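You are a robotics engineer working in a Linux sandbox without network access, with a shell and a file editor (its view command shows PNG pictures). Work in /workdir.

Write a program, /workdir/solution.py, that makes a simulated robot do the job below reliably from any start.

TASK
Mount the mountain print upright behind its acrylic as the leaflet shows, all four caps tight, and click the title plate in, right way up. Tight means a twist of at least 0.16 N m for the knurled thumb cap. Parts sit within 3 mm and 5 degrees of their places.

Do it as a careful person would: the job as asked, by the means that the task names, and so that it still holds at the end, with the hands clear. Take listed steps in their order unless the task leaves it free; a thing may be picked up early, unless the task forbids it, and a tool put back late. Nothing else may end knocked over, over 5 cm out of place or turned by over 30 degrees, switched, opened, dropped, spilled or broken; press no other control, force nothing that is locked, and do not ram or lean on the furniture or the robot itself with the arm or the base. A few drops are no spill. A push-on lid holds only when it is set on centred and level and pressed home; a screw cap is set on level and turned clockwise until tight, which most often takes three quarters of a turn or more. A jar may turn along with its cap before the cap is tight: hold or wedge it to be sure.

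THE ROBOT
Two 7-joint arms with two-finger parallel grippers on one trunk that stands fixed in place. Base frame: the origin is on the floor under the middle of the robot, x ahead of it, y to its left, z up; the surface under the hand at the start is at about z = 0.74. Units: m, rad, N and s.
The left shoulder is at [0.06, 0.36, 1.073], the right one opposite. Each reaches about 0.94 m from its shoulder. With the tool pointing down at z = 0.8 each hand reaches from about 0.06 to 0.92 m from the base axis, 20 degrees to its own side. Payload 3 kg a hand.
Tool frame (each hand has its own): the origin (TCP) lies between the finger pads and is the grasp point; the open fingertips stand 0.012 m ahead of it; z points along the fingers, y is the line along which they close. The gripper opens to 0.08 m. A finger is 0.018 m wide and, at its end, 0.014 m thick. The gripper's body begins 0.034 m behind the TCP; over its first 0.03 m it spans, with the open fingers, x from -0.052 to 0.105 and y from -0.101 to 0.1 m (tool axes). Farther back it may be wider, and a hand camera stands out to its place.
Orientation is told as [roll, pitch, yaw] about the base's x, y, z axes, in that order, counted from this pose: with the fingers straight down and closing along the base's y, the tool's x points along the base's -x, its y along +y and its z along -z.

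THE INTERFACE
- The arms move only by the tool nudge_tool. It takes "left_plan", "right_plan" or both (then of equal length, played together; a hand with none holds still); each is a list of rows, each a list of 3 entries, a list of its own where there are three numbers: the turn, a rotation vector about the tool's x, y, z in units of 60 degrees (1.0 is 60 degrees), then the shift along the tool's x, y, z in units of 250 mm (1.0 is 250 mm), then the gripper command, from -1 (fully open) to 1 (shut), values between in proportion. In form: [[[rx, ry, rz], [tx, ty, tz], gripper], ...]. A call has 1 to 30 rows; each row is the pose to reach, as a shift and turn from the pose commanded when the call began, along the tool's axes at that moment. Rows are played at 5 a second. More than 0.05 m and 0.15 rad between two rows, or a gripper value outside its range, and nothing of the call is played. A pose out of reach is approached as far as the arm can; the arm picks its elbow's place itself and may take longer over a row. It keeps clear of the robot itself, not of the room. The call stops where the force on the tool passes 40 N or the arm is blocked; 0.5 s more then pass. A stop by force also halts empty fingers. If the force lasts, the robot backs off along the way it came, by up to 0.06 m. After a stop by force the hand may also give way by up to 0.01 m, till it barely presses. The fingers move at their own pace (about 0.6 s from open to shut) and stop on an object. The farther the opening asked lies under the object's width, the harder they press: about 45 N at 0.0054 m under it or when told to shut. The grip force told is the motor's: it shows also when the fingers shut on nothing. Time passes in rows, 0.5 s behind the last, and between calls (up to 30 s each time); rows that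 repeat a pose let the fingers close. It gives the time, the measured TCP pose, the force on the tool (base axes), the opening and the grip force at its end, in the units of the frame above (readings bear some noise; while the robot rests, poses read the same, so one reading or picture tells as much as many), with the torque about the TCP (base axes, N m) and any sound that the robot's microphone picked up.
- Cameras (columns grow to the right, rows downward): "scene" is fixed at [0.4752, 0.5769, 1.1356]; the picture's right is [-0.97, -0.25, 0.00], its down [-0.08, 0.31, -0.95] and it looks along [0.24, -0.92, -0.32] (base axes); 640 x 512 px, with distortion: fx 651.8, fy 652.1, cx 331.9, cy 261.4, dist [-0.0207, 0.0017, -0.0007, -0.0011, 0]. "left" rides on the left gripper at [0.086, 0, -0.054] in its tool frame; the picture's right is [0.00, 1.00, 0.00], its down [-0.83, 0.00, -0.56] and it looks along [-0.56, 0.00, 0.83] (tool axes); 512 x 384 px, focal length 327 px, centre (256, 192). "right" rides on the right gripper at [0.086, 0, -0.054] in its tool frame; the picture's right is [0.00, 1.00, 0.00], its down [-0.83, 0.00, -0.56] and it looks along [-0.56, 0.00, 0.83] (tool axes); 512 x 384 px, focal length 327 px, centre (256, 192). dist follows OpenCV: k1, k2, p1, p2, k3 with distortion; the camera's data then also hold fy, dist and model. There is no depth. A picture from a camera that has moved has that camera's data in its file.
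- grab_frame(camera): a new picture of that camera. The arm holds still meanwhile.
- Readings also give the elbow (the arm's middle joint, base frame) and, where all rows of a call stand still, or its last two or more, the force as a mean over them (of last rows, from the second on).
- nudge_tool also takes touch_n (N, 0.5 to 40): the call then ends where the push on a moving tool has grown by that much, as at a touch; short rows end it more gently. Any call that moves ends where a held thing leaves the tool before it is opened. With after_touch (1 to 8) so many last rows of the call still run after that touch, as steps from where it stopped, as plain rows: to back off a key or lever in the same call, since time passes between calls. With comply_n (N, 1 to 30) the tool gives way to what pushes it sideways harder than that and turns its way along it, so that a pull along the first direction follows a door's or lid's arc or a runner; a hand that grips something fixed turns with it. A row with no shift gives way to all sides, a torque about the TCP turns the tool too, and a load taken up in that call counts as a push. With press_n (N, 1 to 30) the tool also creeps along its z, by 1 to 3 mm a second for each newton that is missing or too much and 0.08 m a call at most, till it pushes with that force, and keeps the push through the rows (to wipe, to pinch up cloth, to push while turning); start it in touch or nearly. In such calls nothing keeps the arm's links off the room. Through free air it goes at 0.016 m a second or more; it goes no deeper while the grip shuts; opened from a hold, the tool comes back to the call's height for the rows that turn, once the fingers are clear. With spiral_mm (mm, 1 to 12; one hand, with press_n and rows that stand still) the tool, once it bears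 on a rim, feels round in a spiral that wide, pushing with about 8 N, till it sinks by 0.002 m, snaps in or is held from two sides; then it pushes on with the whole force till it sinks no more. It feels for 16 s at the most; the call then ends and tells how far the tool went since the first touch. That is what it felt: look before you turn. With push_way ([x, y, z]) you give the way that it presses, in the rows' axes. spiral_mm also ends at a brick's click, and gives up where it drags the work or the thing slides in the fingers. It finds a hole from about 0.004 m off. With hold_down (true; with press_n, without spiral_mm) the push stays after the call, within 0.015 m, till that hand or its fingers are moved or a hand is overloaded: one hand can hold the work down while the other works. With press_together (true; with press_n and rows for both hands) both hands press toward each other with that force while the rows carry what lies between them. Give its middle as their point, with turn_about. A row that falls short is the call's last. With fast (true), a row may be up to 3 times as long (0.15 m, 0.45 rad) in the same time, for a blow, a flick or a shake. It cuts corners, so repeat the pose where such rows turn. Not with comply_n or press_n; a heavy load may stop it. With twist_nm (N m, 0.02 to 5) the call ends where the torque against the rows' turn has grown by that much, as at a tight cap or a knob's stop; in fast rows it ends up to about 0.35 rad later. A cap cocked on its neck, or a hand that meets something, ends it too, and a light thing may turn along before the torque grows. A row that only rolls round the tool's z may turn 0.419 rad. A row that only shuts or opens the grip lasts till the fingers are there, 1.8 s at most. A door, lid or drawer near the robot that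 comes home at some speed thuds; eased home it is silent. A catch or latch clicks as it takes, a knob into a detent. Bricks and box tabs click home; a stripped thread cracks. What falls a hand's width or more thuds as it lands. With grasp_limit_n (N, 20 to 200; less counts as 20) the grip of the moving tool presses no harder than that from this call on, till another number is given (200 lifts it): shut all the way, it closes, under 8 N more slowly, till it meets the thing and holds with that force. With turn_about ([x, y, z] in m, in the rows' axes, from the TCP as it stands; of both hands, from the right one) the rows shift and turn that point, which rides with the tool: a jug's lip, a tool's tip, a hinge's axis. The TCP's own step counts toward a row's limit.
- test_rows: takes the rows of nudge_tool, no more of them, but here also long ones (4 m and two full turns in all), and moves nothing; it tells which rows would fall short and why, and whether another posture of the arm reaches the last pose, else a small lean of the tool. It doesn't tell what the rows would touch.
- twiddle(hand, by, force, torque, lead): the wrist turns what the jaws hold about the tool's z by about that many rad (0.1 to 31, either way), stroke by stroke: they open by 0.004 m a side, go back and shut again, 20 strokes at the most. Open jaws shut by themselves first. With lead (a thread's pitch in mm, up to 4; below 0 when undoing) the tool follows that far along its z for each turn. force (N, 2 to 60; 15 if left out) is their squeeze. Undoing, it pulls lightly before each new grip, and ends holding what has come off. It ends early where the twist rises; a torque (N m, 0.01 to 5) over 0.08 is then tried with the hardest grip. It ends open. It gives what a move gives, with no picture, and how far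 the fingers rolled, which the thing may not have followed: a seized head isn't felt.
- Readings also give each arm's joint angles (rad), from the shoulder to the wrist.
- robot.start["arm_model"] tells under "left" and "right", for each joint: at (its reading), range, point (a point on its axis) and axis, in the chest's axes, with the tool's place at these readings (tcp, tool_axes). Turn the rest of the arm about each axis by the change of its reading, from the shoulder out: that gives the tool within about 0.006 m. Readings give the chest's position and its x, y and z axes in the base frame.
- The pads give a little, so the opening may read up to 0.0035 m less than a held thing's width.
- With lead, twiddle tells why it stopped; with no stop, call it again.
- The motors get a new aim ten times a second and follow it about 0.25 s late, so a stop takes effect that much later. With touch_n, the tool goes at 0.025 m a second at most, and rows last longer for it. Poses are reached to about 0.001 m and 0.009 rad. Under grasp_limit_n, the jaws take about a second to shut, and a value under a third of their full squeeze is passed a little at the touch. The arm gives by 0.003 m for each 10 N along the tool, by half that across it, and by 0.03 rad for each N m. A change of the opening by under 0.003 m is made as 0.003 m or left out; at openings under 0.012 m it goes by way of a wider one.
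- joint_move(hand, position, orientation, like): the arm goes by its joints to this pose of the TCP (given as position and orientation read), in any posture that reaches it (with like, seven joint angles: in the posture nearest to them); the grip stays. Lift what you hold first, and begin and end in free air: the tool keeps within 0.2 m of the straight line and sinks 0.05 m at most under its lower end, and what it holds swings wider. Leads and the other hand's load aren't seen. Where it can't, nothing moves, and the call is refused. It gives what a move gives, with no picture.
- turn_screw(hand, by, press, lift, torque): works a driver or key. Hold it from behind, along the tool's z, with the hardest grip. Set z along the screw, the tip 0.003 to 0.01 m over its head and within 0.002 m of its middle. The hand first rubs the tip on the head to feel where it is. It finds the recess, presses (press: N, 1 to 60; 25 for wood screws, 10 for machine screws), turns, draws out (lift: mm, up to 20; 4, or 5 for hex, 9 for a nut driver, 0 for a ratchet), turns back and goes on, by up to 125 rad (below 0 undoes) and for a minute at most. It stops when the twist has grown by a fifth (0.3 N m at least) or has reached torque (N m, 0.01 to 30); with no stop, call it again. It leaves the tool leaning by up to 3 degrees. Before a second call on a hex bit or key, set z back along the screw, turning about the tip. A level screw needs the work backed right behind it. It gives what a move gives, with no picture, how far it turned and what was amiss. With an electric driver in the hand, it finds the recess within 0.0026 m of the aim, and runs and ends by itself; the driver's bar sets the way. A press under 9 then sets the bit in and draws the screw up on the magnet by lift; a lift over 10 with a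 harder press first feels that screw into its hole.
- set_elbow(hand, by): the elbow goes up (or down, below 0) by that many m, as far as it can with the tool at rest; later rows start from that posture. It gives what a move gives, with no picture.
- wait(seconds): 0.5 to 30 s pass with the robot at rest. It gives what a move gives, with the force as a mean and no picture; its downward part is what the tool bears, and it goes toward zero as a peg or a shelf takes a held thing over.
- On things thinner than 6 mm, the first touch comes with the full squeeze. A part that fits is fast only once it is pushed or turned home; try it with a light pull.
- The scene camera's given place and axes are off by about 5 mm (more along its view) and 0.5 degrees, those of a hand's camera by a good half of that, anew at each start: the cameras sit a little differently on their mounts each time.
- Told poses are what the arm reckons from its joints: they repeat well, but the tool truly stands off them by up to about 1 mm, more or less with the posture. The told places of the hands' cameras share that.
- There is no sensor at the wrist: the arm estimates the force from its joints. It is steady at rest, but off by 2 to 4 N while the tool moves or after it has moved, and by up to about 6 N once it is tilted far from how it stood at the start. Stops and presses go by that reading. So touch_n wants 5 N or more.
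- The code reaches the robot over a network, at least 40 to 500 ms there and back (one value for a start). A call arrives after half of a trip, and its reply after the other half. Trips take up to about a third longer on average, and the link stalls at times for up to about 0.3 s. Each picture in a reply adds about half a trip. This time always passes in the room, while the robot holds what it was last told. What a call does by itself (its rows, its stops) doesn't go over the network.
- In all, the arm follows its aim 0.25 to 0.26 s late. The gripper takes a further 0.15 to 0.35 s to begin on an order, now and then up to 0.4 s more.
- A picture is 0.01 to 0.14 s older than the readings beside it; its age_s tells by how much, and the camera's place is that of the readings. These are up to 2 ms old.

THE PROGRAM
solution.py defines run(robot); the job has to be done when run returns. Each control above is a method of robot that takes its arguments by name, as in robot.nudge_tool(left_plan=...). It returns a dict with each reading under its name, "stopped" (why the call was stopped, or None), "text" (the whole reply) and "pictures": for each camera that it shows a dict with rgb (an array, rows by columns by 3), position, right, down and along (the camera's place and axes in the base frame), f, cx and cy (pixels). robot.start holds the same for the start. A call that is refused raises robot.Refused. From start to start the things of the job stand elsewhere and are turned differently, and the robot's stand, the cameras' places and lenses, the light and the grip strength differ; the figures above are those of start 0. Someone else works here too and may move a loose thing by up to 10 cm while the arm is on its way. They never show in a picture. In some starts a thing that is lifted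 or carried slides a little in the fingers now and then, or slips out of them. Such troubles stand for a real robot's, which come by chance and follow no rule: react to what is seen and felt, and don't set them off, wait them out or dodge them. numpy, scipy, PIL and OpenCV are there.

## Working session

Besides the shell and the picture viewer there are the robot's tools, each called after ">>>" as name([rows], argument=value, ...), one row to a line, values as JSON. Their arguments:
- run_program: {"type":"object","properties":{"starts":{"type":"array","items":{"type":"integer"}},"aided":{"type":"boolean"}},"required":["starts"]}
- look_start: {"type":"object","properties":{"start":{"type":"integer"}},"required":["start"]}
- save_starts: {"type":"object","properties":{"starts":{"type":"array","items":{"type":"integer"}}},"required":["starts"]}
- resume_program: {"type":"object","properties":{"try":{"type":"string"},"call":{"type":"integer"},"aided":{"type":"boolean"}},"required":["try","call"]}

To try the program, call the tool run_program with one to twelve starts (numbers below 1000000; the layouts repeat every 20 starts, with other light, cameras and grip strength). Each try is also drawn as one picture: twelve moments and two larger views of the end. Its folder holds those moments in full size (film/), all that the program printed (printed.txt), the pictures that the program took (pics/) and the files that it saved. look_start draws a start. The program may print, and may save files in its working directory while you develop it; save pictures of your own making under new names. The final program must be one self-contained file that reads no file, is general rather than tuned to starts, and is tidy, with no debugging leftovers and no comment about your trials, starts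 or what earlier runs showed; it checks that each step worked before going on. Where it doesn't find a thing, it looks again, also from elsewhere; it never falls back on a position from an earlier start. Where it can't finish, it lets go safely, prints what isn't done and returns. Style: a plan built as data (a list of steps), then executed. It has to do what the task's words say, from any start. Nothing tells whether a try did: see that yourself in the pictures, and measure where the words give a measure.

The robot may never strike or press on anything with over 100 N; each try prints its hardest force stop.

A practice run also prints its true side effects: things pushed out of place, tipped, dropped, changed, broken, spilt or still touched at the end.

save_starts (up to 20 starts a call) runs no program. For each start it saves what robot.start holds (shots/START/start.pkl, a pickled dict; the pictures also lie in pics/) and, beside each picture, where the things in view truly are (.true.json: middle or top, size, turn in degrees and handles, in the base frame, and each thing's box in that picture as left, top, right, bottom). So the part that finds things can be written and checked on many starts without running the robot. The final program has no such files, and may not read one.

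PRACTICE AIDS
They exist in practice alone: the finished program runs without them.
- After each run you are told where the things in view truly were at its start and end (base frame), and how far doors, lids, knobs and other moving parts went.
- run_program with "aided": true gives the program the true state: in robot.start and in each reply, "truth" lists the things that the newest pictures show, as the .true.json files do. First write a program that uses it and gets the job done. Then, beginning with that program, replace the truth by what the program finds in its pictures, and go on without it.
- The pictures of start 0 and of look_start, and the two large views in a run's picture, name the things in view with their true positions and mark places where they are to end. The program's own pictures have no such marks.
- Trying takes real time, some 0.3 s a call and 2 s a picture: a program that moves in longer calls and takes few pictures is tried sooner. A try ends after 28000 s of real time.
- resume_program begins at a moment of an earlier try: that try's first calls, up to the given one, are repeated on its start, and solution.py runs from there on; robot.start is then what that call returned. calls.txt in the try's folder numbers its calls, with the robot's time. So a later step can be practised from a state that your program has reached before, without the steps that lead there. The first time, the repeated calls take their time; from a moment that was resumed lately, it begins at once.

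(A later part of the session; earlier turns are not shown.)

View /workdir/tmp/final_check2.png

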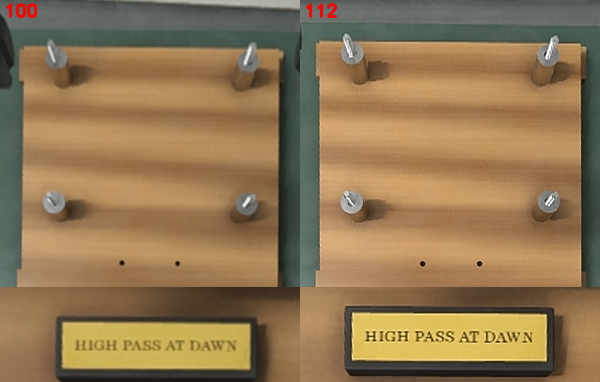

